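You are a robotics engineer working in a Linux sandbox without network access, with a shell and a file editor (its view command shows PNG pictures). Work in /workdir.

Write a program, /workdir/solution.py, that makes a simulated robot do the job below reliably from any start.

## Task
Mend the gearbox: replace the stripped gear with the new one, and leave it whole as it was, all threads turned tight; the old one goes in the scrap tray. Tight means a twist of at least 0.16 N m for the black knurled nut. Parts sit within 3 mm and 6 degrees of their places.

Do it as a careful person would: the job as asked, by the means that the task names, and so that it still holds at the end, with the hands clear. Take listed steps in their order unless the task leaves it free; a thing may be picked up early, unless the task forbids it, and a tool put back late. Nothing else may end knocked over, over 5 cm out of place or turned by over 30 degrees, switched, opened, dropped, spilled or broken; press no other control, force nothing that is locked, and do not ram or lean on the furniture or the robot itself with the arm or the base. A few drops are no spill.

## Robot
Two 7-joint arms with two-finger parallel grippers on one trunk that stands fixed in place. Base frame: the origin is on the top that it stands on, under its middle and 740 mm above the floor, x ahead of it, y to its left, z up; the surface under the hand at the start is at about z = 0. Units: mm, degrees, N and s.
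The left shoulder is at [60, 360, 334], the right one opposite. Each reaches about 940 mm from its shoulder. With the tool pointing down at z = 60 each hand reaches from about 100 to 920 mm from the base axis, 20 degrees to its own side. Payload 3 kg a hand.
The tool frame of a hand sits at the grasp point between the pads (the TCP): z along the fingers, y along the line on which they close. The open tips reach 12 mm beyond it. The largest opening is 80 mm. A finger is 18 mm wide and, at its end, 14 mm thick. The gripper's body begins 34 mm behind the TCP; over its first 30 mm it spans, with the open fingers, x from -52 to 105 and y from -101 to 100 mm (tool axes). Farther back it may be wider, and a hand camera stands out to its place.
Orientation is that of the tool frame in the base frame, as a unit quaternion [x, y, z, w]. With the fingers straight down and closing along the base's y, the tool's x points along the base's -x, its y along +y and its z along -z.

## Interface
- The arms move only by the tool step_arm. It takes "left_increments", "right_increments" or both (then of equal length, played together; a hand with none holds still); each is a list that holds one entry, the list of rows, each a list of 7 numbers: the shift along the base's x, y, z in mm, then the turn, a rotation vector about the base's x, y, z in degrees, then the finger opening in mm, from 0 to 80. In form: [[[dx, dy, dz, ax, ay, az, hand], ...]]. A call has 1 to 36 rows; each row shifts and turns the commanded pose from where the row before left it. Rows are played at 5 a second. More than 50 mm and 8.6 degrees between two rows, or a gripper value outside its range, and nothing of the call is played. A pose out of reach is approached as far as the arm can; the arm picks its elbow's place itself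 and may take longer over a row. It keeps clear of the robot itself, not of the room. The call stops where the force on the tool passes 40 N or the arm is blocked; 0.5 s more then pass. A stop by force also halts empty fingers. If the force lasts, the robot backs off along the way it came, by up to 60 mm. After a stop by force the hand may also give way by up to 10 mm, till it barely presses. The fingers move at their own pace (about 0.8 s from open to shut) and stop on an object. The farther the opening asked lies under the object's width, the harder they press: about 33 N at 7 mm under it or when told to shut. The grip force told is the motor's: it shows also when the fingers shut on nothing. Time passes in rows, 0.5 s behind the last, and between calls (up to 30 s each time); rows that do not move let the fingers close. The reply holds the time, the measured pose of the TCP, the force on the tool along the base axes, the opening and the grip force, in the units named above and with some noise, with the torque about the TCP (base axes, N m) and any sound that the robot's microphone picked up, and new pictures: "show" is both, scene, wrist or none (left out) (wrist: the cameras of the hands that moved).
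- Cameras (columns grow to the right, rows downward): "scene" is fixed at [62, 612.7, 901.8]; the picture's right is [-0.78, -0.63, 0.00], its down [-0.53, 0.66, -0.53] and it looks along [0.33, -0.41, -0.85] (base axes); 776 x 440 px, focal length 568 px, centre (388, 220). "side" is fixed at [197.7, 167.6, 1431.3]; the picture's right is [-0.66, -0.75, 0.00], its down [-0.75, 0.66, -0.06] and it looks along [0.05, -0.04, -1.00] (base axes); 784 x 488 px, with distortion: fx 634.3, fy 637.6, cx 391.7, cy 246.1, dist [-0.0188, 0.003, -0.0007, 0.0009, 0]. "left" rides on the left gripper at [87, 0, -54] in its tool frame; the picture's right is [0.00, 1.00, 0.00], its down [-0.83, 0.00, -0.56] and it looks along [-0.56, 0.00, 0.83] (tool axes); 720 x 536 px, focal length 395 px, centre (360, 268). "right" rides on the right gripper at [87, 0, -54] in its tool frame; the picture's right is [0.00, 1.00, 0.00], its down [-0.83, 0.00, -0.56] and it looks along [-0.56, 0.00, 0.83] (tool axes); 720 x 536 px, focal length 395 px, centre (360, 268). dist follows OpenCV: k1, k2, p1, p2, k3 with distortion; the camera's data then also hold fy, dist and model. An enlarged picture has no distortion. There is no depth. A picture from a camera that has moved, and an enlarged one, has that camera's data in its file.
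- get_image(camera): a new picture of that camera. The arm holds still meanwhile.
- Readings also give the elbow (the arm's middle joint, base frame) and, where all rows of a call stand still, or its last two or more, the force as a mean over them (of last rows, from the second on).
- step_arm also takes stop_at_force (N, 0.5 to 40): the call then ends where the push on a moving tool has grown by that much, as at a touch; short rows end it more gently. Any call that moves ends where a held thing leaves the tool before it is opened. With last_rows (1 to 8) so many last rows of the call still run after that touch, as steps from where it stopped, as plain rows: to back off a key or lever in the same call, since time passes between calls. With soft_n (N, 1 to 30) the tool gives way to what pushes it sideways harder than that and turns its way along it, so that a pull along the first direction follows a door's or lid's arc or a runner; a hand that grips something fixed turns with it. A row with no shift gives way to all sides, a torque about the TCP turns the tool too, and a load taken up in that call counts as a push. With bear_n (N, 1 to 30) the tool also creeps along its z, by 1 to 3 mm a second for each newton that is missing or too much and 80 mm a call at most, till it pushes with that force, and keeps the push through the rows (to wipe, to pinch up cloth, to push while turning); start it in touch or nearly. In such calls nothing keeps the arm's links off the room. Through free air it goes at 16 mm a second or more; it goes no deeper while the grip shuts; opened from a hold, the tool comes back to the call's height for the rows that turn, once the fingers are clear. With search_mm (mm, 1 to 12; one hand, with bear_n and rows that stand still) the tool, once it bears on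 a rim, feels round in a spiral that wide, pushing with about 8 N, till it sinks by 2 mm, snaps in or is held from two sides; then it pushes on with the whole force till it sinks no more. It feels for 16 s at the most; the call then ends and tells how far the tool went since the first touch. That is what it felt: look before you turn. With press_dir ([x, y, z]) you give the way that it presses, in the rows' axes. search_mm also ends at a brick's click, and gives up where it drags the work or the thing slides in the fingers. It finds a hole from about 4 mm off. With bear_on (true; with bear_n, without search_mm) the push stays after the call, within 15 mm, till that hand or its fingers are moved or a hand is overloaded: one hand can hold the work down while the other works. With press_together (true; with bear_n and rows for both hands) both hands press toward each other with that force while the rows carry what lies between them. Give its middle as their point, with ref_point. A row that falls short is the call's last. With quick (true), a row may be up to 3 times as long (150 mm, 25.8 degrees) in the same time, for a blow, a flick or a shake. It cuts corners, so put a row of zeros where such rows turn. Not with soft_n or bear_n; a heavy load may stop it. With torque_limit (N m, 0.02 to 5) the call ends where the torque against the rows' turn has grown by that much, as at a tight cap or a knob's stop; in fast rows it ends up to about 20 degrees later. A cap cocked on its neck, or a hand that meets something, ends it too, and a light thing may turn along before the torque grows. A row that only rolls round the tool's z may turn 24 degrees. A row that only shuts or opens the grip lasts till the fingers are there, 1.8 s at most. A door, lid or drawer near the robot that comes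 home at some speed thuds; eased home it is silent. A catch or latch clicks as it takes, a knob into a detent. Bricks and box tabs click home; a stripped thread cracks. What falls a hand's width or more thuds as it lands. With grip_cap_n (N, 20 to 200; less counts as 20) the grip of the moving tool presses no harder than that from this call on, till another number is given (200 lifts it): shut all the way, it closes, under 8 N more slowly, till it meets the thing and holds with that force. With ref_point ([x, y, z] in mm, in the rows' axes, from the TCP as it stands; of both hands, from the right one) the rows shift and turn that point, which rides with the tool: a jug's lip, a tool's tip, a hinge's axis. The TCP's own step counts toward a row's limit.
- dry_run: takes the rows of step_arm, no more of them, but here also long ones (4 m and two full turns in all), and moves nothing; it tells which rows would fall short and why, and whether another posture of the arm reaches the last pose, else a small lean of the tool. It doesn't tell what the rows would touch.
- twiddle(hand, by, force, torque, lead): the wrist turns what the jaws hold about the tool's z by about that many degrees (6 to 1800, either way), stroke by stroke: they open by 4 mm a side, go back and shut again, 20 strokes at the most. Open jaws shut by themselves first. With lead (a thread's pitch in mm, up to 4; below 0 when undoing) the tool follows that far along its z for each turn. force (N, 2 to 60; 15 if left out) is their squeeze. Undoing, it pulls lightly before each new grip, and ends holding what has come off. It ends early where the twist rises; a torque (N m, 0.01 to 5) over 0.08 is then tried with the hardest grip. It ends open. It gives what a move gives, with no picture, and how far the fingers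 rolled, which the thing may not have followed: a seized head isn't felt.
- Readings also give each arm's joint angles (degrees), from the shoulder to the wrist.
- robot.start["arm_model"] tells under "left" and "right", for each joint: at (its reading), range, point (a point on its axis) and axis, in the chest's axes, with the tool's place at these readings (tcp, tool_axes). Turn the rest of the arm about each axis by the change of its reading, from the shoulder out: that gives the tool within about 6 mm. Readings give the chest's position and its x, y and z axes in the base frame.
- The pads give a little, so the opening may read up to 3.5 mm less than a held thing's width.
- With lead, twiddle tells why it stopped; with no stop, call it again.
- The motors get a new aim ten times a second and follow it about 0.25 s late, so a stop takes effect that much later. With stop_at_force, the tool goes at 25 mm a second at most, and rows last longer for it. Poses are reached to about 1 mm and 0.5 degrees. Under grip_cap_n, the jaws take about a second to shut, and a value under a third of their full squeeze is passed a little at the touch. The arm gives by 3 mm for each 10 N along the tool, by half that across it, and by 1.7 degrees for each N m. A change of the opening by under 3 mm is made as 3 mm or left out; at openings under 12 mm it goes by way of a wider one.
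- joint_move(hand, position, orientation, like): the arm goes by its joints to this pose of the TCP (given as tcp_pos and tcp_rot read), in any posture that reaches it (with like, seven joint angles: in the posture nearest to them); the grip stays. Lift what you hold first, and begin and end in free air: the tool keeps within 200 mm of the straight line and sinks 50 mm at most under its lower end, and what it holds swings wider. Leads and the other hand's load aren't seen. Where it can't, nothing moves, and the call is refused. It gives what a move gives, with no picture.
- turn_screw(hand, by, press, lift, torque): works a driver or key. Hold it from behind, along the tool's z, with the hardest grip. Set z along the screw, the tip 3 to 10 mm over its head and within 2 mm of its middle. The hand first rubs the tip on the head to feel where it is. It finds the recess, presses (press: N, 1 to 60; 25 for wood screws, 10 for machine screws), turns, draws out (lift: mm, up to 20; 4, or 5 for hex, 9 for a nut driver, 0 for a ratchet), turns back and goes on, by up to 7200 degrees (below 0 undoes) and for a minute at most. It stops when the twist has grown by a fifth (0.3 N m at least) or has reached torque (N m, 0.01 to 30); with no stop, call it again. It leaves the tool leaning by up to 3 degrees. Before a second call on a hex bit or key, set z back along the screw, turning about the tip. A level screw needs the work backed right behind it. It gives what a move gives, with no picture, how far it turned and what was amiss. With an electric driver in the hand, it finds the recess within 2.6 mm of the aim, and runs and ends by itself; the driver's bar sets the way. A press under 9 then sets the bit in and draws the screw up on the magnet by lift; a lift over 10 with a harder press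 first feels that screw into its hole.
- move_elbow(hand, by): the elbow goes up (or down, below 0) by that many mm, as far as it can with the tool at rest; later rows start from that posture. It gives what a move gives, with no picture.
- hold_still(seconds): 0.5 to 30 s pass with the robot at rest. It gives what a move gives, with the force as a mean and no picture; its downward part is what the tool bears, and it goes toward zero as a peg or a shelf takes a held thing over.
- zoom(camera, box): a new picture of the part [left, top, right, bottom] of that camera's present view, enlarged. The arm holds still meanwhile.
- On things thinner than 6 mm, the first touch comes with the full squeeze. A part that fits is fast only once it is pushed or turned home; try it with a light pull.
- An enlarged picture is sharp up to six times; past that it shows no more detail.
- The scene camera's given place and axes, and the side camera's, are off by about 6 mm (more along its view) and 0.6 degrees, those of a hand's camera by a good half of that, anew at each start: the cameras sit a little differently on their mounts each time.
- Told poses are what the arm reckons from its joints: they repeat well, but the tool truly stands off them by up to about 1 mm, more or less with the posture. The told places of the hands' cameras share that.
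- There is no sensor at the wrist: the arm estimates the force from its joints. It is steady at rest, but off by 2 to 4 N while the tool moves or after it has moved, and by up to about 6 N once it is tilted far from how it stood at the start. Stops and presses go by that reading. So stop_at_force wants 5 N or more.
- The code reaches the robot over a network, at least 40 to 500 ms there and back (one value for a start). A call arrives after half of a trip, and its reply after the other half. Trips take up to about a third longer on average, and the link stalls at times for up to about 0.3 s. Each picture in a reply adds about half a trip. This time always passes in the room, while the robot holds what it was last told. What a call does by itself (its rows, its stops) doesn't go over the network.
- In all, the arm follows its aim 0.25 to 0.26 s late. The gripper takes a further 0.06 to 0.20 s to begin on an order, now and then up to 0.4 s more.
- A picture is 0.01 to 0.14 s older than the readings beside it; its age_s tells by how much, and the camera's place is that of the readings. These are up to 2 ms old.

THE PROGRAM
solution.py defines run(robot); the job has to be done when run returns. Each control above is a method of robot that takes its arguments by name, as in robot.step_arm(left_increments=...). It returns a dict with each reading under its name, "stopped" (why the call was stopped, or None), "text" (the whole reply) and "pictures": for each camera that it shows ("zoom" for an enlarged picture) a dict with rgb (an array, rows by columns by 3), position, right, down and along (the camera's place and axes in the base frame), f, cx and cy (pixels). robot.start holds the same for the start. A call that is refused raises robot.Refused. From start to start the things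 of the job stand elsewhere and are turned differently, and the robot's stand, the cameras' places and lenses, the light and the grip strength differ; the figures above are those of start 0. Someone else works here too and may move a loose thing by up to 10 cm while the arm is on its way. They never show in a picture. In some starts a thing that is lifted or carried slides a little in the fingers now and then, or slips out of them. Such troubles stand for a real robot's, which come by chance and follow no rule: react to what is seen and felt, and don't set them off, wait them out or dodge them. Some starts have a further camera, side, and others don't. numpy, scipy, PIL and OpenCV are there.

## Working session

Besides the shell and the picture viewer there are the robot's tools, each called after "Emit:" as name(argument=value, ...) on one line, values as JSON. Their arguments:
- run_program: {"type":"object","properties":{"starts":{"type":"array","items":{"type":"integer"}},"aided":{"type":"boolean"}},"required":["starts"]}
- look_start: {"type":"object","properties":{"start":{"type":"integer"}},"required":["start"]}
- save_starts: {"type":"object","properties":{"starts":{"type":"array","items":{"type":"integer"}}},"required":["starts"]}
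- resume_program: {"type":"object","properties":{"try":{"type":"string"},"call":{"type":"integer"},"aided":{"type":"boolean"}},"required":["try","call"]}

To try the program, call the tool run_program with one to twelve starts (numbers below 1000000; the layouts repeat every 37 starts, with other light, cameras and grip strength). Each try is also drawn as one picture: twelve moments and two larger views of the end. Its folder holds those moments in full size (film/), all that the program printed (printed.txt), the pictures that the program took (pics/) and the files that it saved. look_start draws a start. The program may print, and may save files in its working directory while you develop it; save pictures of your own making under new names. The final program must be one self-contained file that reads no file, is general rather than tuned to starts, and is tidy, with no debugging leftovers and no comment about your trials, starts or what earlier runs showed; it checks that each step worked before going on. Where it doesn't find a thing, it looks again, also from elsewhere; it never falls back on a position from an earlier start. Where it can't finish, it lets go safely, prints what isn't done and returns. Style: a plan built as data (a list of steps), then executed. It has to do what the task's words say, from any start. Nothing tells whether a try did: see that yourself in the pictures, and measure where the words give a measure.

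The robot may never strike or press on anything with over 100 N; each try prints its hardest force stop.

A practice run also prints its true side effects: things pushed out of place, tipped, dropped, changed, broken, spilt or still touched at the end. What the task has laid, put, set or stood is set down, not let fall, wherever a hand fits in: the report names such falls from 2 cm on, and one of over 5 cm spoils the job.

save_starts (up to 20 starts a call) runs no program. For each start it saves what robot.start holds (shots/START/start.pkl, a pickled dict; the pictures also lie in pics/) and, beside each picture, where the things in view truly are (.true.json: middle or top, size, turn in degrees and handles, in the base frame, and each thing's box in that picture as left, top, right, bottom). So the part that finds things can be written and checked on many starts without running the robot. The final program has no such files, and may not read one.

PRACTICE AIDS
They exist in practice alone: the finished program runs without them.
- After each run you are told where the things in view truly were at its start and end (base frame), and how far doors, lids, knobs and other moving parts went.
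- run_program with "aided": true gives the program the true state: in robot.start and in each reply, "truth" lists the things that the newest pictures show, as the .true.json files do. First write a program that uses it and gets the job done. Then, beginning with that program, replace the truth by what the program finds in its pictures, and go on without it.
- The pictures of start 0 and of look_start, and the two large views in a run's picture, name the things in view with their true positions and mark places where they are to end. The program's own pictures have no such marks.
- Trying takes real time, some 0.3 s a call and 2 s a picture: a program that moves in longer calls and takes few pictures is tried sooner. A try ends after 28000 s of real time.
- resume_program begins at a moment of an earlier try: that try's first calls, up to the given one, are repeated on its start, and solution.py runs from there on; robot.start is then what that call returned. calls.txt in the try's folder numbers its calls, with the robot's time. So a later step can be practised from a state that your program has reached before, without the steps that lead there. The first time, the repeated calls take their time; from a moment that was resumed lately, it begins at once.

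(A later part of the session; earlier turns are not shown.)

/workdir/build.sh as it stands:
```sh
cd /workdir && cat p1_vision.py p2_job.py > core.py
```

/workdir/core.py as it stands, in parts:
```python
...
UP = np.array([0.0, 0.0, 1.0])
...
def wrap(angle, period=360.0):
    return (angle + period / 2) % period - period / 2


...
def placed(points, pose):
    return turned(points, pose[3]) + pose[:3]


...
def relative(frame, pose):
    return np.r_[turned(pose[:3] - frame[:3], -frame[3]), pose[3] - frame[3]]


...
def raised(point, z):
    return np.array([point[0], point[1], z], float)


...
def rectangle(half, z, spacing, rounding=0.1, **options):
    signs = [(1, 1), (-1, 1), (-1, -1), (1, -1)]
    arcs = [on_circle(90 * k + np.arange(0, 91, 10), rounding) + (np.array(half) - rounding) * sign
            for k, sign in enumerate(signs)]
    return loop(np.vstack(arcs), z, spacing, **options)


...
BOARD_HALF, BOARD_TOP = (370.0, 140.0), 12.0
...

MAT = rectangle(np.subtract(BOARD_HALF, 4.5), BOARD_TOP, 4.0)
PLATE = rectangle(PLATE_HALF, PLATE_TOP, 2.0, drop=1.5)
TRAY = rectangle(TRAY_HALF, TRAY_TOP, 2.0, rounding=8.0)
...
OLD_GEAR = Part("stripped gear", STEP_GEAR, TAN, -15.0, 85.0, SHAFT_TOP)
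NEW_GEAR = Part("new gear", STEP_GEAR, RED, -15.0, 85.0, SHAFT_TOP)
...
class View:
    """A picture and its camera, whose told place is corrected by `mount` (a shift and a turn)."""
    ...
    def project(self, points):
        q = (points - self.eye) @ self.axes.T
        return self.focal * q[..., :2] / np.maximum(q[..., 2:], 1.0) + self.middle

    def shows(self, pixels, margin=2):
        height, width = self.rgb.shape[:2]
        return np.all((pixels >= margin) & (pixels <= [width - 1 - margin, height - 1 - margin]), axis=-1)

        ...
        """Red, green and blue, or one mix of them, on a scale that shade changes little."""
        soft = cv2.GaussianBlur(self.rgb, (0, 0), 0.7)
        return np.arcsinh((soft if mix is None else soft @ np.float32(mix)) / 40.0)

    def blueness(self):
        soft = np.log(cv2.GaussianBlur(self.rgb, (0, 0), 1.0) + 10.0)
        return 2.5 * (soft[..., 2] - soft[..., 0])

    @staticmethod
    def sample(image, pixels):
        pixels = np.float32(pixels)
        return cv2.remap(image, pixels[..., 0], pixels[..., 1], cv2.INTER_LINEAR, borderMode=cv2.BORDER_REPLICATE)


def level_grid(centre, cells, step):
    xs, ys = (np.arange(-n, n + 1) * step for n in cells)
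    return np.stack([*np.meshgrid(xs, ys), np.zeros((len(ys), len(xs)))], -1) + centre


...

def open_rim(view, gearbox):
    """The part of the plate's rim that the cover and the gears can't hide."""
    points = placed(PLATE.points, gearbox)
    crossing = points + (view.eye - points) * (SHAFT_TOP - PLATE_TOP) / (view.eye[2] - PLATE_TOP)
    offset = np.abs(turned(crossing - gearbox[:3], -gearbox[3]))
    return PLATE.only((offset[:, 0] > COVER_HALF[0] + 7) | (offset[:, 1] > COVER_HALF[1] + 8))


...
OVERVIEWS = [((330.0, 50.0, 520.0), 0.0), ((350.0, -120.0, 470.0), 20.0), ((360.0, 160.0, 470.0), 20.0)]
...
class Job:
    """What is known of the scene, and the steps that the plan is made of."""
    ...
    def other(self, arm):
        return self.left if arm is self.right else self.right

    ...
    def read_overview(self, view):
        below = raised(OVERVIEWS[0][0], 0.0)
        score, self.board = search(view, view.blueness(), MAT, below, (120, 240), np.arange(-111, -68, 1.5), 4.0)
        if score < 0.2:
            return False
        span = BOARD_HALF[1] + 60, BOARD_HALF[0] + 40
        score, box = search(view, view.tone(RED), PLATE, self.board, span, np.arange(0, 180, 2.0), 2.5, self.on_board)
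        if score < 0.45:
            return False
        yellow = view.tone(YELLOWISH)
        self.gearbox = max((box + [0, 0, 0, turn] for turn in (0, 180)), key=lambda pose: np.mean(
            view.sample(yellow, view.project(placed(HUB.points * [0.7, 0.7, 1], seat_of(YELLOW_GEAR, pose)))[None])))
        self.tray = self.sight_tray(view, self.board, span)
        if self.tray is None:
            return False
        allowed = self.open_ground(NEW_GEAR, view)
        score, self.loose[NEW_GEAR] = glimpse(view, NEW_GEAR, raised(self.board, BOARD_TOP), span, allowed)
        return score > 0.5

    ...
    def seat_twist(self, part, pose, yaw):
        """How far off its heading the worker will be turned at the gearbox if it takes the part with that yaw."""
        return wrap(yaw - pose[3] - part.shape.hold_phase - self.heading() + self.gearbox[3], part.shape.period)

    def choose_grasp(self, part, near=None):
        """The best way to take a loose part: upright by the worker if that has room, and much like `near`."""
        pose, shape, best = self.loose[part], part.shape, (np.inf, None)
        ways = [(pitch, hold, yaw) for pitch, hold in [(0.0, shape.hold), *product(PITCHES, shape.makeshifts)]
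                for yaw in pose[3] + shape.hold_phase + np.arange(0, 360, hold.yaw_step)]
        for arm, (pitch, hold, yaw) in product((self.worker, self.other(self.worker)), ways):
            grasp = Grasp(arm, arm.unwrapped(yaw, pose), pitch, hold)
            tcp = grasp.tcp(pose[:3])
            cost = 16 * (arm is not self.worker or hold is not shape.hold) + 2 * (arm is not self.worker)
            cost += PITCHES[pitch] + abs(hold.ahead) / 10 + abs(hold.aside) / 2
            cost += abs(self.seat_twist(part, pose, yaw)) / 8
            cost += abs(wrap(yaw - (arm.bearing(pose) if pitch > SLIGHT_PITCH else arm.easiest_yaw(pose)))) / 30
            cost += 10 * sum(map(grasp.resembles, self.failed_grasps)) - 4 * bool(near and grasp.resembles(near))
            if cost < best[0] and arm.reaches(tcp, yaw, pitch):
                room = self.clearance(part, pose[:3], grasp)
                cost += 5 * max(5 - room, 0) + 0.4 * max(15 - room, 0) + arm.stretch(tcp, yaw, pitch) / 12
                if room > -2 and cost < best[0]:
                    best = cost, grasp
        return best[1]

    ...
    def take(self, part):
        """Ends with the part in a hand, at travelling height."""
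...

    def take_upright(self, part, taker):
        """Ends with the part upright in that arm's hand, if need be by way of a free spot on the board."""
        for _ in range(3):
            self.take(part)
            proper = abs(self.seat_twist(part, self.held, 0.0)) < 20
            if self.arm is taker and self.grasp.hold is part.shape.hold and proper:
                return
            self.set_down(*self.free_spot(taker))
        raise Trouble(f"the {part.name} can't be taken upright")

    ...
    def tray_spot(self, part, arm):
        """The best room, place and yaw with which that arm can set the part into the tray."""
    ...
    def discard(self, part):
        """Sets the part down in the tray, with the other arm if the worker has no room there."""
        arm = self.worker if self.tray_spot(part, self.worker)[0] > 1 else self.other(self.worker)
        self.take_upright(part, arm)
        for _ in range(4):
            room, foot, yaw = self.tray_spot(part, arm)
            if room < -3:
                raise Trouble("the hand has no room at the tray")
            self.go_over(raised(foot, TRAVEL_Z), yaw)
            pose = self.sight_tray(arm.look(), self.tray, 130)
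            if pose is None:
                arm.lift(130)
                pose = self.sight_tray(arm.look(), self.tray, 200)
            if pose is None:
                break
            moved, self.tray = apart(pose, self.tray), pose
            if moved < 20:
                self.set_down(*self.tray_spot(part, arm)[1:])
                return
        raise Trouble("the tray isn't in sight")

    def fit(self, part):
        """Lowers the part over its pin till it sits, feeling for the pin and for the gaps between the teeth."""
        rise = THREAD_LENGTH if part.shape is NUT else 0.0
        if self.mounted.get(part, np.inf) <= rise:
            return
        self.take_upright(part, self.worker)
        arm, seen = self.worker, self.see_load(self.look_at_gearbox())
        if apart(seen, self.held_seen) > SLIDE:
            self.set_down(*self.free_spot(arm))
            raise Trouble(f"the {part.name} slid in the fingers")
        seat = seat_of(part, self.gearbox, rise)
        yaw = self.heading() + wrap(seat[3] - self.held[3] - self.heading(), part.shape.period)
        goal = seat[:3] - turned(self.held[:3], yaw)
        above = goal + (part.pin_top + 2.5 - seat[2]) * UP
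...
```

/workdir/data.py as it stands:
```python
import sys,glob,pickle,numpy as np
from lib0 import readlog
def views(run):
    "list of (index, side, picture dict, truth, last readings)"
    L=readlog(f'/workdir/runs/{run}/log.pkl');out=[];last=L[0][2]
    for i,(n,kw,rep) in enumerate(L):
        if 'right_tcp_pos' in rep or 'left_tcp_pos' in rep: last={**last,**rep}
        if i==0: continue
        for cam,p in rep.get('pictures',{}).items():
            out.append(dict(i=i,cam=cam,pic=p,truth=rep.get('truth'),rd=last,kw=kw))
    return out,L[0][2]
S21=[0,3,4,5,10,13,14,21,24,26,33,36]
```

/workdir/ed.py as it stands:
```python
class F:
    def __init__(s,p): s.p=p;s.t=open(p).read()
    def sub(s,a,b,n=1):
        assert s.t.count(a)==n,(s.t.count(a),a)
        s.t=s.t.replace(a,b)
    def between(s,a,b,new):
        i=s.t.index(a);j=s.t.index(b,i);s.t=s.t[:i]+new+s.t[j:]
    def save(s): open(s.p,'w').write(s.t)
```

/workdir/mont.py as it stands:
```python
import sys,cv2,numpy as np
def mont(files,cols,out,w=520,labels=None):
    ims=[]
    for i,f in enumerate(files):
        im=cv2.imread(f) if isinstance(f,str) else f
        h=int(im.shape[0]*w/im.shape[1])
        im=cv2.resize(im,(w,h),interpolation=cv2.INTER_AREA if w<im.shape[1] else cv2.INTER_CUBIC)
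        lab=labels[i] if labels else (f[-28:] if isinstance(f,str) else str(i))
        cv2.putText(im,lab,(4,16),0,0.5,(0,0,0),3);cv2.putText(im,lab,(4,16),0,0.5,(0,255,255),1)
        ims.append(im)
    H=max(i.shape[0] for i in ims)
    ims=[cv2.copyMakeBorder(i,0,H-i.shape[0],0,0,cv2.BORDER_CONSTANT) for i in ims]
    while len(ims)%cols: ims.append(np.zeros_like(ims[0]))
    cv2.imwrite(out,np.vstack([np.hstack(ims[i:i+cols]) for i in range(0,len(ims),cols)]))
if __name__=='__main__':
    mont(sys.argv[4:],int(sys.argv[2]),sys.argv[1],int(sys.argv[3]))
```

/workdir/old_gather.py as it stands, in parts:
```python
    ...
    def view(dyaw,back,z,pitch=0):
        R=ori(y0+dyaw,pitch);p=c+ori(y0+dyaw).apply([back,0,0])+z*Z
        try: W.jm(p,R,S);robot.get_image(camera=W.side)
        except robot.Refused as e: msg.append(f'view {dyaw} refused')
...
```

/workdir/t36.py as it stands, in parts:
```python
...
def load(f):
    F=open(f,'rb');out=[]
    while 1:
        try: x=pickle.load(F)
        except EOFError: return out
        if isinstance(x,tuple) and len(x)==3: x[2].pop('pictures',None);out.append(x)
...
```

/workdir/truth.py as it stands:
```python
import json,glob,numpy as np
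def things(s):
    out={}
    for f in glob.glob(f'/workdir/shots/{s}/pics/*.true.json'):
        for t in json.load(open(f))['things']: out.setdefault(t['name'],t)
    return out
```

```bash
cd /workdir && cat t9.py; timeout 500 python3 t8.py 2>&1 | cut -c1-200; grep "free_spot  ->" runs/038_start134/trace.txt; for r in 031_start101 031_start102; do awk '/discard stripped/,/fit new gear/' runs/$r/trace.txt | grep -E "take_upright|free_spot|TROUBLE|choose_grasp  ->" | cut -c1-150; done
```

```text
import pickle,sys,cv2
from core import *
from truth import things
from mont import mont
class R: pass
def setup(s):
    T=things(s);r=R();r.start=pickle.load(open(f'/workdir/shots/{s}/start.pkl','rb'));J=Job(r)
    g=T['gearbox frame'];J.gearbox=np.r_[g['centre'][:2],0,g['yaw']]
    tr=T.get('scrap tray') or T.get('scrap')
    J.tray=np.r_[(tr.get('centre') or tr['top'])[:2],0,tr['yaw']]
    J.board=np.r_[placed([-295,-65,0],J.tray),tr['yaw']]
    n=T['new gear'];J.loose[NEW_GEAR]=np.r_[n['centre'][:2],12,n['yaw']]
    J.worker=J.arm=max(J.left,J.right,key=J.stud_reach)
    return J
def px(p): return (int(560-p[1]*.8),int(500-p[0]*.8))
def box(im,b,c):
    P=[px(b.middle+turned([x*b.half[0],y*b.half[1],0],b.yaw)) for x,y in((1,1),(1,-1),(-1,-1),(-1,1))]
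    cv2.polylines(im,[np.array(P)],True,c,1)
def draw(J):
    im=np.full((560,1120,3),255,np.uint8)
    box(im,Block(J.board[:3],J.board[3],BOARD_HALF),(200,100,0))
    for b in J.obstacles(None,0.): box(im,b,(0,0,0))
    for a in J.left,J.right: cv2.circle(im,px(a.shoulder),50,(0,0,255) if a is J.worker else (99,99,99),2)
    return im
if __name__=='__main__':
  ims=[];S=[0,1,4,5,6,35]
  for s in S:
    J=setup(s);im=draw(J);a=J.worker
    spots=placed(level_grid(BOARD_TOP*UP,(35,12),10.0).reshape(-1,3),J.board)
    ok=np.zeros(len(spots),bool);rr=ok.copy()
    for yaw in np.arange(0,360,15.):
        rr|=a.reaches(spots,yaw)
        ok|=a.reaches(spots,yaw)&(J.clearance(COVER,spots,Grasp(a,yaw,0.))>10)
    for p,o,r in zip(spots,ok,rr): cv2.circle(im,px(p),2,(0,180,0) if o else (0,200,255) if r else (200,200,200),-1)
    ims.append(im)
  mont(ims,2,'v/m.png',900,list(map(str,S)))
0 r l h21 p40 y-25 c24 st168 c24 176/r480/c25 131/r742/c28 189/r372/c28 122/r419/c20 285/r768/c54 tray 9 9 | 7 59 20 28 28 25 3.3s
1 r l h21 p40 y-15 c25 st447 c26 152/r442/c25 128/r665/c25 241/r687/c26 116/r474/c22 185/r626/c17 tray 9 9 | 13 17 22 26 25 25 3.5s
2 r l h21 p40 y22 c15 st309 c26 140/r352/c24 107/r627/c25 191/r681/c24 147/r429/c26 273/r760/c27 tray 9 9 | 15 27 20 24 25 15 3.6s
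3 r r h13 p0 y31 c65 135/r465/c31 185/r527/c25 240/r431/c26 153/r437/c30 278/r348/c25 tray 9 9 | 22 19 35 26 25 31 2.6s
4 r r h21 p0 y-75 c13 st266 c28 96/r357/c24 99/r638/c25 221/r702/c25 110/r365/c25 188/r583/c20 tray 9 9 | 12 11 17 25 25 24 3.5s
5 r l h21 p40 y-1 c64 st201 c23 357/r685/c46 100/r512/c23 196/r581/c25 123/r534/c18 384/r764/c38 tray 9 9 | 14 38 19 25 23 57 3.5s
6 r r h21 p-15 y79 c16 st390 c25 132/r363/c24 125/r703/c25 226/r708/c25 121/r436/c25 192/r436/c23 tray 9 9 | 19 23 25 25 25 24 3.7s
7 r l h21 p40 y20 c14 st142 c42 177/r514/c25 132/r706/c24 199/r660/c24 126/r334/c26 134/r465/c9 tray 9 9 | 55 9 24 24 24 25 3.8s
8 l l h13 p0 y-37 c12 144/r518/c26 140/r428/c24 233/r368/c59 129/r597/c26 408/r367/c25 tray 9 9 | 12 25 11 59 24 26 2.7s
9 l l h21 p40 y-8 c28 st457 c29 141/r605/c24 268/r364/c24 229/r348/c25 122/r535/c24 263/r670/c25 tray 9 9 | 16 27 18 25 24 24 3.4s
10 r r h21 p-15 y-179 c16 st24 c36 127/r383/c30 207/r452/c23 216/r653/c24 129/r502/c25 215/r437/c17 tray 9 9 | 22 17 25 25 23 30 3.9s
11 l l h21 p40 y16 c48 st180 c32 284/r440/c30 99/r329/c23 204/r366/c21 124/r504/c24 417/r368/c25 tray 9 9 | 19 35 24 21 21 32 3.4s
12 l l h13 p0 y-51 c36 336/r410/c32 296/r362/c26 194/r392/c30 145/r644/c24 223/r456/c20 tray 9 9 | 36 20 25 30 26 32 2.6s
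13 l l h21 p28 y-14 c86 st99 c25 268/r427/c29 182/r412/c27 195/r352/c24 123/r665/c24 125/r424/c14 tray 9 9 | 24 14 19 24 27 27 3.2s
14 l l h21 p40 y-8 c67 st138 c27 130/r589/c24 268/r372/c24 230/r342/c25 131/r509/c24 139/r305/c22 tray 8 8 | 35 22 14 25 24 24 3.3s
15 r r h21 p-15 y34 c38 st393 c24 124/r440/c28 137/r503/c25 213/r669/c28 118/r432/c28 188/r666/c15 tray 9 9 | 26 15 28 28 25 28 3.6s
16 l l h21 p40 y-15 c38 st162 c23 456/r364/c24 228/r377/c24 213/r371/c17 111/r473/c26 160/r587/c18 tray 9 9 | 18 18 26 17 24 24 3.4s
17 r r h23 p-15 y123 c14 st124 c32 103/r424/c25 331/r386/c28 199/r369/c25 221/r717/c29 298/r355/c23 tray 9 9 | 21 12 29 25 17 25 3.8s
18 r r h21 p0 y-56 c19 st166 c25 154/r437/c25 163/r515/c25 203/r379/c26 267/r368/c43 256/r341/c24 tray 9 6 | 24 28 43 32 25 26 3.4s
19 l l h21 p40 y4 c55 st179 c24 163/r499/c24 96/r343/c25 206/r373/c26 126/r584/c27 413/r360/c26 tray 9 9 | 26 26 5 31 23 15 3.3s
20 r r h13 p0 y-68 c9 102/r361/c23 248/r368/c25 213/r727/c25 112/r437/c26 179/r654/c9 tray 9 9 | 9 9 19 25 25 18 2.7s
21 r r h13 p0 y65 c6 255/r708/c27 252/r520/c24 215/r367/c25 147/r630/c27 162/r351/c19 tray 9 9 | 6 19 27 25 24 27 2.8s
22 r l h21 p40 y11 c65 st95 c25 262/r641/c24 203/r710/c31 244/r688/c16 117/r459/c16 187/r559/c13 tray 9 9 | 29 13 16 16 87 24 3.7s
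23 r r h21 p0 y-44 c14 st166 c31 103/r433/c27 131/r712/c25 215/r722/c29 124/r379/c25 193/r478/c24 tray 9 9 | 24 24 19 29 25 23 3.5s
24 l l h21 p40 y-6 c108 st171 c32 154/r408/c27 189/r359/c27 191/r414/c33 118/r648/c26 244/r317/c27 tray 9 9 | 35 30 26 33 27 27 3.4s
25 r r h13 p0 y23 c21 172/r463/c28 125/r707/c22 181/r342/c19 127/r371/c22 185/r693/c14 tray 9 9 | 21 14 18 19 22 28 3.4s
26 l l h21 p40 y-6 c28 st99 c23 101/r669/c27 282/r360/c25 191/r412/c24 136/r641/c24 179/r678/c22 tray 1 9 | 26 22 20 24 25 27 3.4s
27 r l h23 p40 y6 c12 st137 c50 172/r514/c24 131/r707/c22 207/r678/c26 127/r440/c26 160/r335/c18 tray 9 9 | 45 18 16 28 22 17 3.7s
28 l l h21 p40 y9 c44 st121 c27 135/r619/c24 171/r347/c24 189/r355/c27 140/r588/c28 372/r367/c26 tray 9 9 | 23 26 28 27 24 24 3.4s
29 r l h21 p40 y-20 c20 st47 c26 126/r386/c28 122/r621/c25 237/r702/c17 111/r449/c24 170/r547/c23 tray 9 9 | 30 23 17 17 26 28 3.6s
30 r r h13 p0 y28 c55 128/r364/c24 119/r599/c24 239/r709/c28 123/r435/c27 163/r502/c30 tray 9 9 | 22 20 27 28 24 24 2.8s
31 l l h21 p28 y18 c17 st429 c29 128/r659/c28 250/r390/c24 202/r373/c33 219/r311/c29 163/r571/c22 tray 6 9 | 13 20 28 33 24 28 3.4s
32 r r h13 p0 y-65 c26 97/r424/c25 287/r452/c27 197/r391/c29 210/r716/c24 222/r357/c24 tray 9 9 | 26 24 24 29 27 24 2.6s
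33 l l h21 p40 y18 c23 st254 c22 144/r491/c29 269/r361/c26 216/r366/c30 127/r569/c26 329/r302/c22 tray 9 9 | 26 22 14 30 26 29 3.4s
34 r r h13 p0 y-52 c27 97/r402/c27 107/r710/c30 194/r358/c36 172/r593/c30 222/r752/c19 tray 9 9 | 23 19 30 36 30 27 2.7s
35 r l h21 p28 y12 c21 st277 c26 160/r531/c27 99/r748/c24 202/r399/c25 162/r606/c26 285/r336/c24 tray 9 9 | 24 24 18 33 24 27 3.7s
36 r l h21 p40 y-19 c27 st449 c26 142/r461/c25 194/r513/c15 207/r706/c25 131/r566/c26 217/r413/c16 tray 9 9 | 21 17 26 25 15 23 3.4s
  23   41.5   free_spot  -> ([306.7 -96.9  12. ], 43.50)
  93  181.7   free_spot  -> ([402.9 -91.4  12. ], 133.50)
 163  327.4   free_spot  -> ([243.5 -63.2  12. ], 178.50)
 180  361.4   free_spot  -> ([372.9 293.5  12. ], 133.50)
 197  393.7   free_spot  -> ([245.6  16.8  12. ], 13.50)
 214  429.2   free_spot  -> ([459.7 -60.8  12. ], -1.50)
 231  466.8   free_spot  -> ([292.1 263.6  12. ], 253.50)
 231  469.6   take_upright stripped gear right
 259  524.0  free_spot right
 259  524.0  free_spot  -> ([302.7 365.5  12. ], 121.50)
 221  458.1   take_upright stripped gear left
 249  516.9  free_spot left
 249  516.9  free_spot  -> ([362. 318.  12.], -90.00)
```

```bash
cd /workdir && cat > t51.py <<'E'
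from data import *
from core import *
np.set_printoptions(precision=1,suppress=True,linewidth=200)
class R: pass
for run in sys.argv[1:]:
    V,st=views(run);r=R();r.start=st;J=Job(r)
    v=V[0];ok=J.read_overview(View(v['pic'],np.zeros(6)))
    T={t['name']:t for t in (v['truth'] or [])+st.get('truth',[])}
    tr=T.get('scrap tray') or T.get('scrap');b=T.get('gearbox repair kit board')
    J.worker=max(J.left,J.right,key=J.stud_reach)
    c=np.array((tr.get('centre') or tr['top'])[:2])
    print(run,ok,'board',J.board,b and b['centre'],'tray',J.tray,c,'rel',relative(J.board,J.tray),'room',round(J.tray_spot(OLD_GEAR,J.worker)[0],1),round(J.tray_spot(OLD_GEAR,J.other(J.worker))[0],1))
E
python3 t51.py $(cd runs; ls -d 038_start* 035_start*)
```

```text
035_start112 True board [342.  22.   0. -90.] [337.0, 24.0, 6.0] tray [ 406. -270.    0.    0.] [ 403. -270.] rel [292.  64.   0.  90.] room 8.9 8.7
035_start113 True board [334. 110.   0. -87.] None tray [ 414. -176.    0.    0.] [ 415. -181.] rel [289.8  64.9   0.   87. ] room 8.7 8.7
035_start114 True board [322.   2.   0. -93.] None tray [ 370. -288.    0.    0.] [ 375. -291.] rel [287.1  63.1   0.   93. ] room 8.9 8.7
035_start115 True board [346.  14.   0. -90.] [346.0, 12.0, 6.0] tray [ 406. -276.    0.    0.] [ 409. -284.] rel [290.  60.   0.  90.] room 8.9 8.7
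035_start116 True board [334.   46.    0.  -88.5] [328.0, 46.0, 6.0] tray [ 400. -242.    0.    0.] [ 397. -248.] rel [289.6  58.4   0.   88.5] room 8.8 8.7
035_start117 True board [350.   10.    0.  -88.5] None tray [ 420. -264.    0.    0.] [ 418. -267.] rel [275.7  62.8   0.   88.5] room 8.9 8.7
035_start118 True board [346. 102.   0. -87.] None tray [ 418. -176.    0.    0.] [ 420. -183.] rel [281.4  57.4   0.   87. ] room 8.7 8.7
035_start119 True board [338.   6.   0. -90.] [339.0, 11.0, 6.0] tray [ 398. -282.    0.    0.] [ 399. -285.] rel [288.  60.   0.  90.] room 8.7 8.9
035_start120 True board [342.  46.   0. -87.] [338.0, 49.0, 6.0] tray [ 416. -240.    0.    0.] [ 416. -242.] rel [289.5  58.9   0.   87. ] room 8.7 8.8
035_start121 True board [330.   38.    0.  -88.5] [328.0, 40.0, 6.0] tray [ 400. -250.    0.    0.] [ 398. -254.] rel [289.7  62.4   0.   88.5] room 8.8 8.7
035_start122 True board [350.  22.   0. -90.] [347.0, 30.0, 6.0] tray [ 412. -268.    0.    0.] [ 412. -265.] rel [290.  62.   0.  90.] room 8.7 8.9
035_start123 True board [338.  -14.    0.  -88.5] None tray [ 408. -304.    0.    0.] [ 414. -307.] rel [291.7  62.4   0.   88.5] room 8.7 8.9
038_start132 True board [346.   62.    0.  -91.5] [347.0, 66.0, 6.0] tray [ 404. -228.    0.    0.] [ 407. -229.] rel [288.4  65.6   0.   91.5] room 8.8 8.7
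038_start133 True board [334.  110.    0.  -88.5] None tray [ 406. -182.    0.    0.] [ 408. -187.] rel [293.8  64.3   0.   88.5] room 8.4 7.8
038_start134 True board [354.  182.    0.  -91.5] None tray [ 410. -226.    0.    0.] [ 417. -234.] rel [406.4  66.7   0.   91.5] room -17.0 -13.7
038_start135 True board [334.   2.   0. -90.] [342.0, -1.0, 6.0] tray [ 396. -288.    0.    0.] [ 405. -296.] rel [290.  62.   0.  90.] room 8.7 8.9
038_start136 True board [318.  114.    0.  -88.5] None tray [ 390. -174.    0.    0.] [ 387. -178.] rel [289.8  64.4   0.   88.5] room 8.7 8.7
038_start137 True board [342. -58.   0. -90.] None tray [ 402. -354.    0.    0.] [ 392. -349.] rel [296.  60.   0.  90.] room -8.7 9.0
038_start138 True board [330.   86.    0.  -88.5] None tray [ 398. -190.    0.    0.] [ 400. -197.] rel [277.7  60.8   0.   88.5] room 8.7 8.7
038_start139 True board [330.  26.   0. -90.] [329.0, 22.0, 6.0] tray [ 392. -274.    0.    0.] [ 396. -272.] rel [300.  62.   0.  90.] room 8.7 8.9
038_start140 True board [338.  54.   0. -90.] [334.0, 49.0, 6.0] tray [ 400. -236.    0.    0.] [ 397. -246.] rel [290.  62.   0.  90.] room 8.8 8.7
038_start141 True board [346. 126.   0. -90.] [347.0, 130.0, 6.0] tray [ 408. -164.    0.    0.] [ 412. -165.] rel [290.  62.   0.  90.] room 8.7 8.7
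038_start142 True board [330. -38.   0. -90.] None tray [ 388. -330.    0.    0.] [ 388. -337.] rel [292.  58.   0.  90.] room 8.7 8.9
038_start143 True board [318.  106.    0.  -91.5] [320.0, 113.0, 6.0] tray [ 374. -184.    0.    0.] [ 378. -184.] rel [288.4  63.6   0.   91.5] room 8.7 8.7
```

```bash
cd /workdir && cat > t52.py <<'E'
from data import *
from core import *
from mont import mont
class R: pass
ims=[]
for run in sys.argv[1:]:
    V,st=views(run);r=R();r.start=st;J=Job(r)
    w=View(V[0]['pic'],np.zeros(6));J.read_overview(w)
    im=cv2.cvtColor(np.uint8(w.rgb),cv2.COLOR_RGB2BGR)
    for p in w.project(placed(MAT.points,J.board)).astype(int): cv2.circle(im,tuple(p),1,(0,0,255),-1)
    ims+=[im,cv2.cvtColor(np.uint8(np.clip(w.blueness()*60+128,0,255)),cv2.COLOR_GRAY2BGR)]
mont(ims,2,'v/m.png',720)
E
python3 t52.py 038_start134 038_start138
```

```text
(no output)
```

View /workdir/v/m.png

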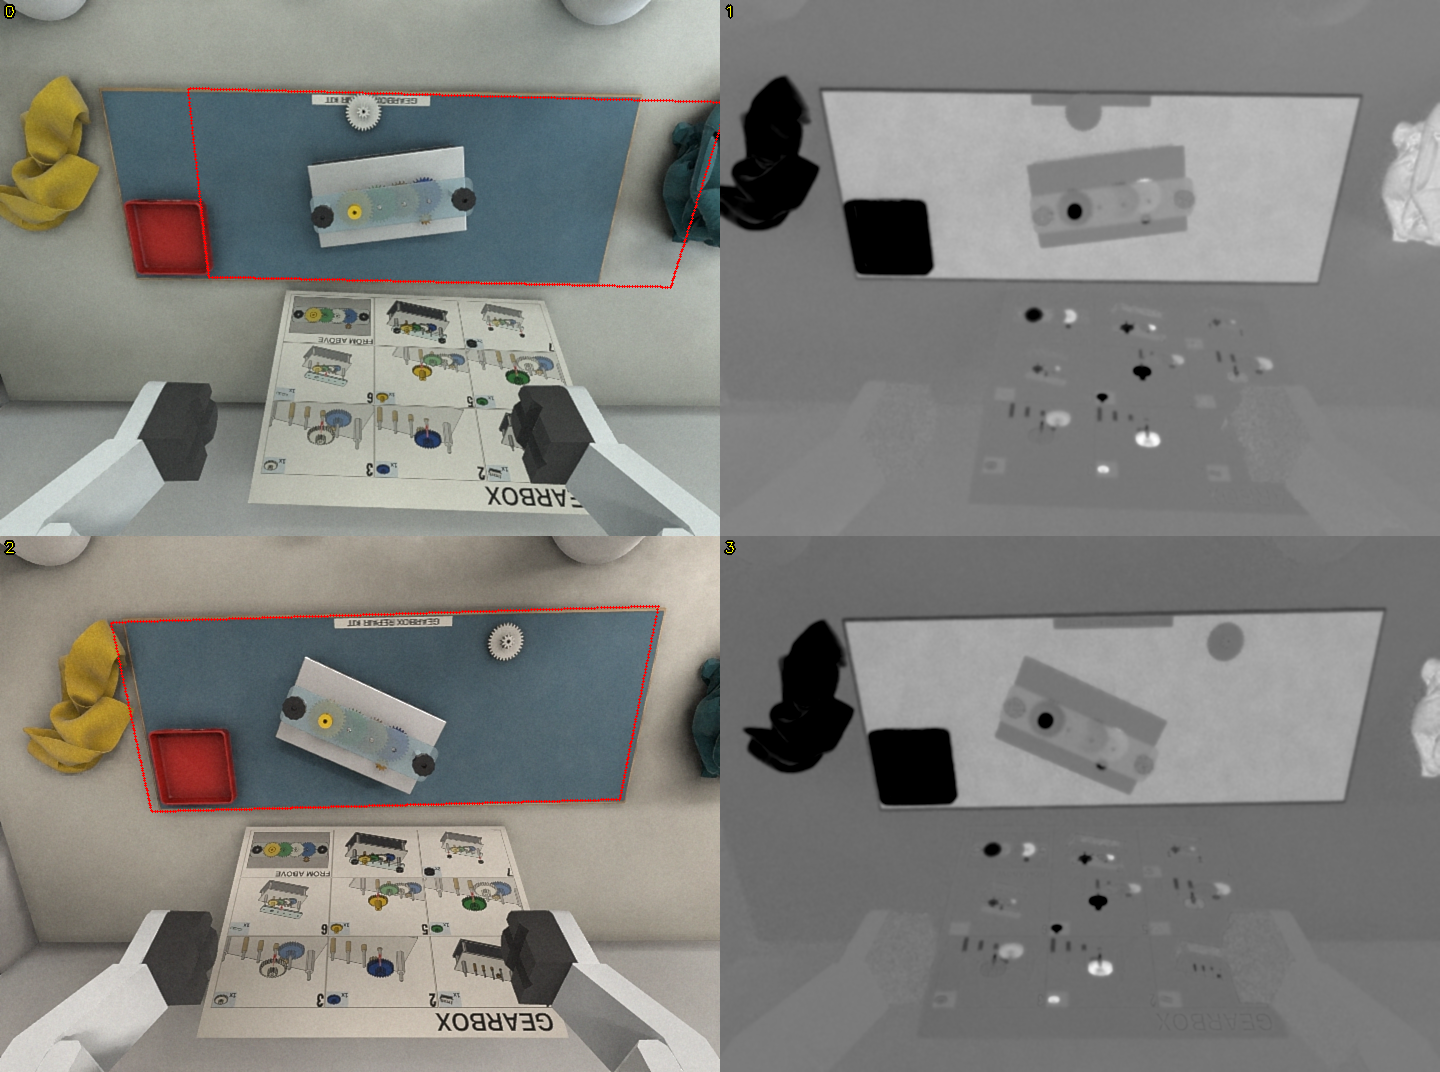

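```bash
cd /workdir && cat > e61.py <<'E'
from ed import F
f=F('p1_vision.py')
f.sub('''MAT = rectangle(np.subtract(BOARD_HALF, 4.5), BOARD_TOP, 4.0)
''','')
f.between('''    def blueness(self):''','''    @staticmethod
    def sample''','')
f.sub('''def open_rim(view, gearbox):''','''def sight_board(view, near):
    """The pose of the board-sized patch that holds the most blue, or None."""
    soft = np.log(cv2.GaussianBlur(view.rgb, (0, 0), 1.5) + 10.0)
    blueness, best = soft[..., 2] - soft[..., 0], (0.3, None)
    blue = np.sign(blueness - np.float32(np.percentile(blueness, [45, 90]).mean()))
    for yaw in np.arange(-115, -64.0):
        places = placed(level_grid(BOARD_TOP * UP, (150, 65), 4.0), np.r_[raised(near, 0.0), yaw])
        pixels, size = view.project(places), [int(half / 4) * 2 - 1 for half in BOARD_HALF]
        excess = cv2.blur(view.sample(blue, pixels) * view.shows(pixels), size, borderType=cv2.BORDER_CONSTANT)
        peak = np.unravel_index(np.argmax(excess), excess.shape)
        if excess[peak] > best[0]:
            best = excess[peak], np.r_[raised(places[peak], 0.0), yaw]
    return best[1]


def open_rim(view, gearbox):''')
f.save()
f=F('p2_job.py')
f.between('''        below = raised(OVERVIEWS[0][0], 0.0)''','''        span = BOARD_HALF[1] + 60''','''        self.board = sight_board(view, OVERVIEWS[0][0])
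        if self.board is None:
            return False
''')
f.sub('''    def choose_grasp(self, part, near=None):
        """The best way to take a loose part: upright by the worker if that has room, and much like `near`."""
        pose, shape, best = self.loose[part], part.shape, (np.inf, None)
''','''    def taker(self, part):
        """The arm that brings the part to its place: the worker, unless that has no room at the tray."""
        cramped = part is OLD_GEAR and self.tray_spot(part, self.worker)[0] < 1
        return self.other(self.worker) if cramped else self.worker

    def choose_grasp(self, part, near=None):
        """The best way to take a loose part: upright by its taker if that has room, and much like `near`."""
        pose, shape, taker, best = self.loose[part], part.shape, self.taker(part), (np.inf, None)
''')
f.sub('product((self.worker, self.other(self.worker)), ways)','product((taker, self.other(taker)), ways)')
f.sub('cost = 16 * (arm is not self.worker or hold is not shape.hold) + 2 * (arm is not self.worker)','cost = 16 * (arm is not taker or hold is not shape.hold) + 2 * (arm is not taker)')
f.sub('''    def take_upright(self, part, taker):
        """Ends with the part upright in that arm's hand, if need be by way of a free spot on the board."""
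        for _ in range(3):
            self.take(part)
            proper = abs(self.seat_twist(part, self.held, 0.0)) < 20
''','''    def take_upright(self, part):
        """Ends with the part upright in its taker's hand, if need be by way of a free spot on the board."""
        for _ in range(3):
            self.take(part)
            taker, proper = self.taker(part), abs(self.seat_twist(part, self.held, 0.0)) < 20
''')
f.sub('''        """Sets the part down in the tray, with the other arm if the worker has no room there."""
        arm = self.worker if self.tray_spot(part, self.worker)[0] > 1 else self.other(self.worker)
        self.take_upright(part, arm)
''','''        """Sets the part down in the tray."""
        self.take_upright(part)
        arm = self.arm
''')
f.sub('self.take_upright(part, self.worker)','self.take_upright(part)')
f.save()
E
python3 e61.py && sh build.sh && cat > t53.py <<'E'
# survey on all logged overview pictures
from data import *
import core,time,os
from core import *
from truth import things
from multiprocessing import Pool
np.set_printoptions(precision=0,suppress=True,linewidth=200)
class R: pass
def first(run):
    f=open(f'runs/{run}/log.pkl','rb');out=[];st=pickle.load(f)[2]
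    for i in range(8):
        try: n,kw,rep=pickle.load(f)
        except Exception: break
        p=rep.get('pictures',{}).get('right')
        if p is not None and p['position'][2]>500: return st,p
    return st,None
def one(run):
    st,p=first(run)
    if p is None: return
    r=R();r.start=st;J=Job(r);s=int(run.split('start')[1]);T=things(s%37)
    sc=[];real=core.search
    def spy(*a,**k): o=real(*a,**k);sc.append(o[0]);return o
    core.search=spy
    t0=time.time();ok=J.read_overview(View(p,np.zeros(6)));core.search=real
    if not ok: return run,'FAIL',sc
    tr=T.get('scrap tray') or T.get('scrap');c=np.array((tr.get('centre') or tr['top'])[:2]);g=T['gearbox frame']
    return run,'rel',relative(J.board,J.tray)[:2],'yaw',round(wrap(J.board[3]-tr['yaw'],90)),'tray',J.tray[:2]-c,'box',J.gearbox[:2]-g['centre'][:2],round(wrap(J.gearbox[3]-g['yaw'])),'gear',J.loose[NEW_GEAR][:2]-T['new gear']['centre'][:2],' '.join('%.2f'%x for x in sc)
runs=sorted(r for r in os.listdir('runs') if os.path.exists(f'runs/{r}/log.pkl') and r>='024')
with Pool(2) as P:
    for o in P.map(one,runs):
        if o: print(*o)
E
python3 t53.py > /tmp/o53.txt; wc -l /tmp/o53.txt; cut -c1-130 /tmp/o53.txt | tail -110
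```

```text
90 /tmp/o53.txt
024_start1 rel [292.  66.] yaw 0 tray [-3.  0.] box [1. 0.] 0 gear [ 2. -1.] 0.74 0.84 0.84
024_start13 rel [293.  61.] yaw 1 tray [-1.  0.] box [-1. -3.] 0 gear [-2. -3.] 0.83 0.83 0.86
024_start17 rel [399.  63.] yaw 0 tray [-6. 30.] box [-3. -3.] -1 gear [-1. -1.] 0.76 0.55 0.85
024_start29 rel [402.  62.] yaw 0 tray [-5. 18.] box [-2. -2.] 1 gear [-1. -3.] 0.71 0.54 0.84
024_start4 rel [294.  60.] yaw 0 tray [-7.  4.] box [-5.  3.] -1 gear [-4.  3.] 0.72 0.83 0.77
024_start9 rel [415.  55.] yaw 1 tray [1. 7.] box [ 5. -1.] 0 gear [ 5. -2.] 0.74 0.77 0.86
025_start1 rel [291.  67.] yaw -1 tray [-3. -0.] box [-0. -0.] 0 gear [ 2. -1.] 0.73 0.84 0.85
025_start13 rel [295.  61.] yaw 1 tray [-1. -2.] box [-1. -3.] 0 gear [-2. -3.] 0.83 0.83 0.86
025_start17 rel [399.  63.] yaw 0 tray [-6. 30.] box [-3. -3.] -1 gear [-1. -1.] 0.77 0.55 0.86
025_start29 rel [402.  62.] yaw 0 tray [-5. 18.] box [-2. -2.] 1 gear [-1. -3.] 0.71 0.54 0.84
025_start4 rel [292.  60.] yaw 0 tray [-7.  6.] box [-5.  3.] -1 gear [-4.  3.] 0.73 0.83 0.78
025_start41 rel [294.  64.] yaw 0 tray [-3.  0.] box [-2. -1.] 1 gear [-4. -3.] 0.72 0.82 0.77
026_start37 rel [297.  61.] yaw 1 tray [2. 3.] box [3. 0.] 0 gear [0. 1.] 0.71 0.86 0.84
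026_start39 rel [294.  69.] yaw 0 tray [-4.  5.] box [-4.  2.] 1 gear [-4.  3.] 0.75 0.86 0.85
026_start40 rel [293.  67.] yaw 0 tray [-3.  1.] box [-3. -1.] 0 gear [-4. -2.] 0.80 0.82 0.85
026_start42 rel [411.  67.] yaw 0 tray [-3.  8.] box [-4. -3.] 0 gear [-2. -2.] 0.82 0.55 0.86
026_start43 rel [289.  67.] yaw -1 tray [-4.  5.] box [-2.  0.] -1 gear [-1. -2.] 0.72 0.85 0.85
026_start44 rel [287.  71.] yaw -1 tray [-3.  3.] box [-1. -2.] 0 gear [-3. -2.] 0.74 0.86 0.84
026_start45 FAIL [0.47210627794265747, 0.4071269631385803]
026_start47 rel [295.  65.] yaw 0 tray [-2.  2.] box [-2.  3.] 0 gear [0. 2.] 0.74 0.84 0.86
026_start48 FAIL [0.45958301424980164, 0.40802282094955444]
026_start49 FAIL [0.45710794627666473, 0.4083353877067566]
026_start51 rel [297.  59.] yaw 1 tray [-4.  4.] box [-3. -1.] -1 gear [-0. -7.] 0.71 0.89 0.86
026_start52 rel [292.  70.] yaw 0 tray [-5. -1.] box [-4. -6.] 0 gear [-3. -8.] 0.72 0.84 0.82
027_start53 rel [296.  66.] yaw 0 tray [3. 2.] box [4. 1.] 1 gear [4. 2.] 0.81 0.83 0.85
027_start55 rel [294.  67.] yaw 0 tray [-4. -2.] box [-4. -1.] 1 gear [-4. -2.] 0.81 0.72 0.86
027_start56 rel [289.  71.] yaw -1 tray [-0.  7.] box [1. 3.] 0 gear [1. 2.] 0.83 0.83 0.85
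027_start57 rel [294.  70.] yaw -1 tray [4. 5.] box [3. 0.] 0 gear [5. 2.] 0.80 0.89 0.82
027_start58 rel [292.  68.] yaw -1 tray [2. 8.] box [ 4. -0.] 0 gear [ 5. -4.] 0.78 0.87 0.85
027_start59 rel [296.  62.] yaw 1 tray [-4. -1.] box [-5. -1.] 0 gear [-4.  3.] 0.74 0.85 0.85
027_start60 rel [295.  65.] yaw -1 tray [-11.   4.] box [-4.  2.] -2 gear [-6.  5.] 0.74 0.85 0.79
027_start63 rel [410.  60.] yaw 1 tray [-2. 13.] box [-2.  3.] -1 gear [-2.  3.] 0.82 0.59 0.85
027_start74 rel [296.  70.] yaw 0 tray [0. 7.] box [2. 2.] 0 gear [ 2. -1.] 0.73 0.89 0.85
027_start76 rel [296.  67.] yaw 0 tray [-2.  3.] box [-2.  2.] 1 gear [-0.  1.] 0.76 0.86 0.86
027_start80 rel [289.  69.] yaw -1 tray [-2.  5.] box [0. 3.] 1 gear [-1.  0.] 0.73 0.86 0.86
027_start88 rel [293.  69.] yaw -1 tray [-6.  6.] box [-2.  4.] -1 gear [0. 3.] 0.71 0.89 0.84
028_start3 rel [298.  62.] yaw 1 tray [-2.  1.] box [0. 3.] 0 gear [-3.  0.] 0.81 0.79 0.85
028_start32 rel [295.  63.] yaw 0 tray [-9.  6.] box [-6.  2.] 0 gear [-7.  0.] 0.81 0.86 0.84
031_start100 rel [409.  67.] yaw 0 tray [-10.  13.] box [-7.  3.] -1 gear [-6.  3.] 0.82 0.56 0.86
031_start101 rel [296.  58.] yaw 1 tray [-8.  5.] box [-6. -1.] 0 gear [-4. -3.] 0.75 0.88 0.85
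031_start102 rel [295.  59.] yaw 1 tray [-10.   4.] box [-9. -0.] 1 gear [-9.  1.] 0.71 0.85 0.85
031_start103 rel [411.  57.] yaw 1 tray [-1. 10.] box [0. 1.] 1 gear [ 1. -3.] 0.72 0.56 0.86
031_start104 rel [297.  61.] yaw 1 tray [2. 7.] box [-0.  6.] 1 gear [1. 3.] 0.66 0.88 0.79
031_start105 rel [400.  60.] yaw 1 tray [-2. 31.] box [-2.  4.] 0 gear [-2.  1.] 0.82 0.54 0.85
031_start106 rel [290.  66.] yaw -1 tray [2. 6.] box [2. 3.] 0 gear [4. 0.] 0.83 0.89 0.86
031_start107 rel [290.  66.] yaw -1 tray [-3.  2.] box [1. 0.] 0 gear [ 1. -1.] 0.82 0.81 0.84
031_start108 rel [304.  63.] yaw 0 tray [-4. -2.] box [ 0. -0.] 0 gear [-2.  2.] 0.73 0.79 0.84
031_start109 rel [296.  63.] yaw 1 tray [1. 3.] box [-0.  1.] 0 gear [ 2. -0.] 0.82 0.86 0.81
031_start110 rel [294.  66.] yaw 0 tray [0. 1.] box [ 0. -1.] 1 gear [-1.  2.] 0.74 0.85 0.86
031_start111 rel [293.  71.] yaw -1 tray [2. 5.] box [ 5. -0.] 0 gear [8. 3.] 0.71 0.89 0.84
032_start12 rel [294.  60.] yaw 1 tray [-0.  9.] box [2. 8.] 1 gear [1. 7.] 0.82 0.82 0.86
032_start18 rel [290.  67.] yaw 0 tray [-5.  6.] box [-4. -2.] -1 gear [-3. -2.] 0.82 0.81 0.86
032_start20 rel [292.  72.] yaw -1 tray [-2.  3.] box [ 0. -1.] 0 gear [3. 0.] 0.79 0.90 0.81
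032_start21 rel [294.  62.] yaw 1 tray [ 9. -3.] box [10. -9.] 0 gear [10. -9.] 0.79 0.87 0.85
032_start3 rel [297.  64.] yaw 0 tray [-3.  1.] box [-2.  3.] 0 gear [-4.  0.] 0.82 0.79 0.85
032_start32 rel [295.  63.] yaw 0 tray [-9.  6.] box [-6. -1.] 0 gear [-7.  0.] 0.81 0.87 0.84
032_start34 rel [295.  68.] yaw 0 tray [-2.  6.] box [-4.  5.] 0 gear [-4.  4.] 0.77 0.86 0.85
032_start8 FAIL [0.4874281734228134, 0.3866080045700073]
035_start112 rel [292.  68.] yaw 0 tray [3. 0.] box [ 5. -2.] 0 gear [ 6. -5.] 0.73 0.85 0.84
035_start113 rel [294.  67.] yaw 0 tray [-2.  5.] box [0. 2.] 1 gear [2. 1.] 0.75 0.86 0.85
035_start114 rel [292.  60.] yaw 1 tray [-5.  3.] box [-5. -3.] 0 gear [-4. -2.] 0.80 0.81 0.86
035_start115 rel [293.  67.] yaw -1 tray [-2.  8.] box [1. 2.] -1 gear [1. 3.] 0.73 0.83 0.76
035_start116 rel [411.  65.] yaw 0 tray [ 3. 12.] box [4. 1.] 0 gear [ 6. -2.] 0.82 0.56 0.86
035_start117 rel [292.  64.] yaw 0 tray [3. 4.] box [ 5. -2.] 1 gear [ 8. -7.] 0.72 0.85 0.86
035_start118 rel [291.  69.] yaw -1 tray [-1.  7.] box [0. 1.] 0 gear [ 1. -2.] 0.75 0.87 0.86
035_start119 FAIL [0.47843143343925476, 0.3955231308937073]
035_start120 rel [414.  62.] yaw 0 tray [-1.  6.] box [ 1. -1.] 0 gear [ 1. -1.] 0.75 0.62 0.86
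035_start121 rel [411.  69.] yaw 0 tray [ 2. 10.] box [ 3. -0.] 0 gear [ 4. -4.] 0.75 0.59 0.86
035_start122 FAIL [0.4750680923461914, 0.4146682918071747]
035_start123 FAIL [0.47811153531074524, 0.3724439740180969]
037_start124 rel [293.  57.] yaw 1 tray [-9.  4.] box [-5.  1.] 0 gear [-4. -1.] 0.82 0.82 0.83
037_start125 rel [294.  66.] yaw 0 tray [-1.  6.] box [1. 2.] -1 gear [ 3. -1.] 0.72 0.89 0.86
037_start126 rel [291.  71.] yaw -1 tray [-1.  7.] box [1. 2.] 0 gear [1. 2.] 0.72 0.85 0.81
037_start127 rel [401.  57.] yaw 1 tray [-1. 21.] box [ 2. -0.] 1 gear [ 2. -1.] 0.81 0.54 0.85
037_start128 rel [398.  60.] yaw 1 tray [-3. 36.] box [-4.  4.] -1 gear [-0.  3.] 0.74 0.54 0.86
037_start129 rel [293.  64.] yaw 1 tray [3. 8.] box [1. 2.] 1 gear [3. 2.] 0.82 0.81 0.85
037_start130 rel [297.  62.] yaw 1 tray [1. 5.] box [-1.  5.] 0 gear [-0.  2.] 0.83 0.84 0.86
037_start131 rel [291.  67.] yaw 0 tray [4. 5.] box [ 4. -1.] 0 gear [ 7. -0.] 0.80 0.90 0.83
038_start132 rel [292.  68.] yaw -1 tray [-2.  0.] box [ 0. -6.] 0 gear [ 1. -6.] 0.80 0.85 0.85
038_start133 rel [294.  60.] yaw 1 tray [-2.  5.] box [-2.  3.] 0 gear [-4.  5.] 0.75 0.87 0.85
038_start134 rel [291.  69.] yaw -1 tray [-7.  8.] box [-2.  2.] -2 gear [0. 5.] 0.74 0.87 0.80
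038_start135 rel [288.  74.] yaw -2 tray [-9.  8.] box [-7.  4.] 0 gear [-5.  3.] 0.75 0.84 0.83
038_start136 rel [293.  57.] yaw 1 tray [3. 5.] box [ 7. -1.] 0 gear [ 7. -2.] 0.72 0.88 0.85
038_start137 rel [411.  57.] yaw 2 tray [10.  5.] box [ 9. -5.] 1 gear [ 8. -9.] 0.83 0.56 0.86
038_start138 rel [294.  60.] yaw 1 tray [-2.  7.] box [-2. -1.] 0 gear [ 0. -1.] 0.75 0.89 0.85
038_start139 rel [296.  66.] yaw 0 tray [-4. -2.] box [-3. -2.] -1 gear [-1. -1.] 0.70 0.83 0.84
038_start140 rel [401.  55.] yaw 1 tray [ 1. 28.] box [2. 4.] 1 gear [1. 1.] 0.73 0.53 0.84
038_start141 rel [293.  69.] yaw -1 tray [-5.  1.] box [-3.  0.] 1 gear [ 0. -1.] 0.67 0.89 0.78
038_start142 rel [409.  67.] yaw 0 tray [-1. 17.] box [1. 2.] 0 gear [1. 1.] 0.82 0.53 0.85
038_start143 rel [292.  68.] yaw -1 tray [-4.  1.] box [-3. -3.] 0 gear [-4. -3.] 0.82 0.85 0.86
```

```bash
cd /workdir && cat > t52.py <<'E'
from data import *
from core import *
from mont import mont
class R: pass
ims=[]
for run in sys.argv[1:]:
    V,st=views(run);r=R();r.start=st;J=Job(r)
    w=View(V[0]['pic'],np.zeros(6));J.read_overview(w)
    im=cv2.cvtColor(np.uint8(w.rgb),cv2.COLOR_RGB2BGR)
    for p in w.project(placed(rectangle(BOARD_HALF,12,4.).points,J.board)).astype(int): cv2.circle(im,tuple(p),1,(0,0,255),-1)
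    soft = np.log(cv2.GaussianBlur(w.rgb, (0, 0), 1.5) + 10.0);b=soft[...,2]-soft[...,0]
    print(np.percentile(b,[10,30,45,60,70,80,85,90,95,99]).round(2))
    ims+=[im[:360],cv2.cvtColor(np.uint8(255*(b>np.percentile(b,[45,90]).mean())),cv2.COLOR_GRAY2BGR)[:360]]
mont(ims,2,'v/m.png',640)
E
python3 t52.py 038_start137 035_start119 037_start128
```

```text
[-0.1  -0.08 -0.08 -0.03 -0.01  0.28  0.3   0.31  0.34  0.49]
[-0.08 -0.07 -0.06 -0.02  0.02  0.3   0.31  0.32  0.34  0.51]
[-0.09 -0.08 -0.07 -0.03 -0.    0.28  0.29  0.3   0.32  0.49]
```

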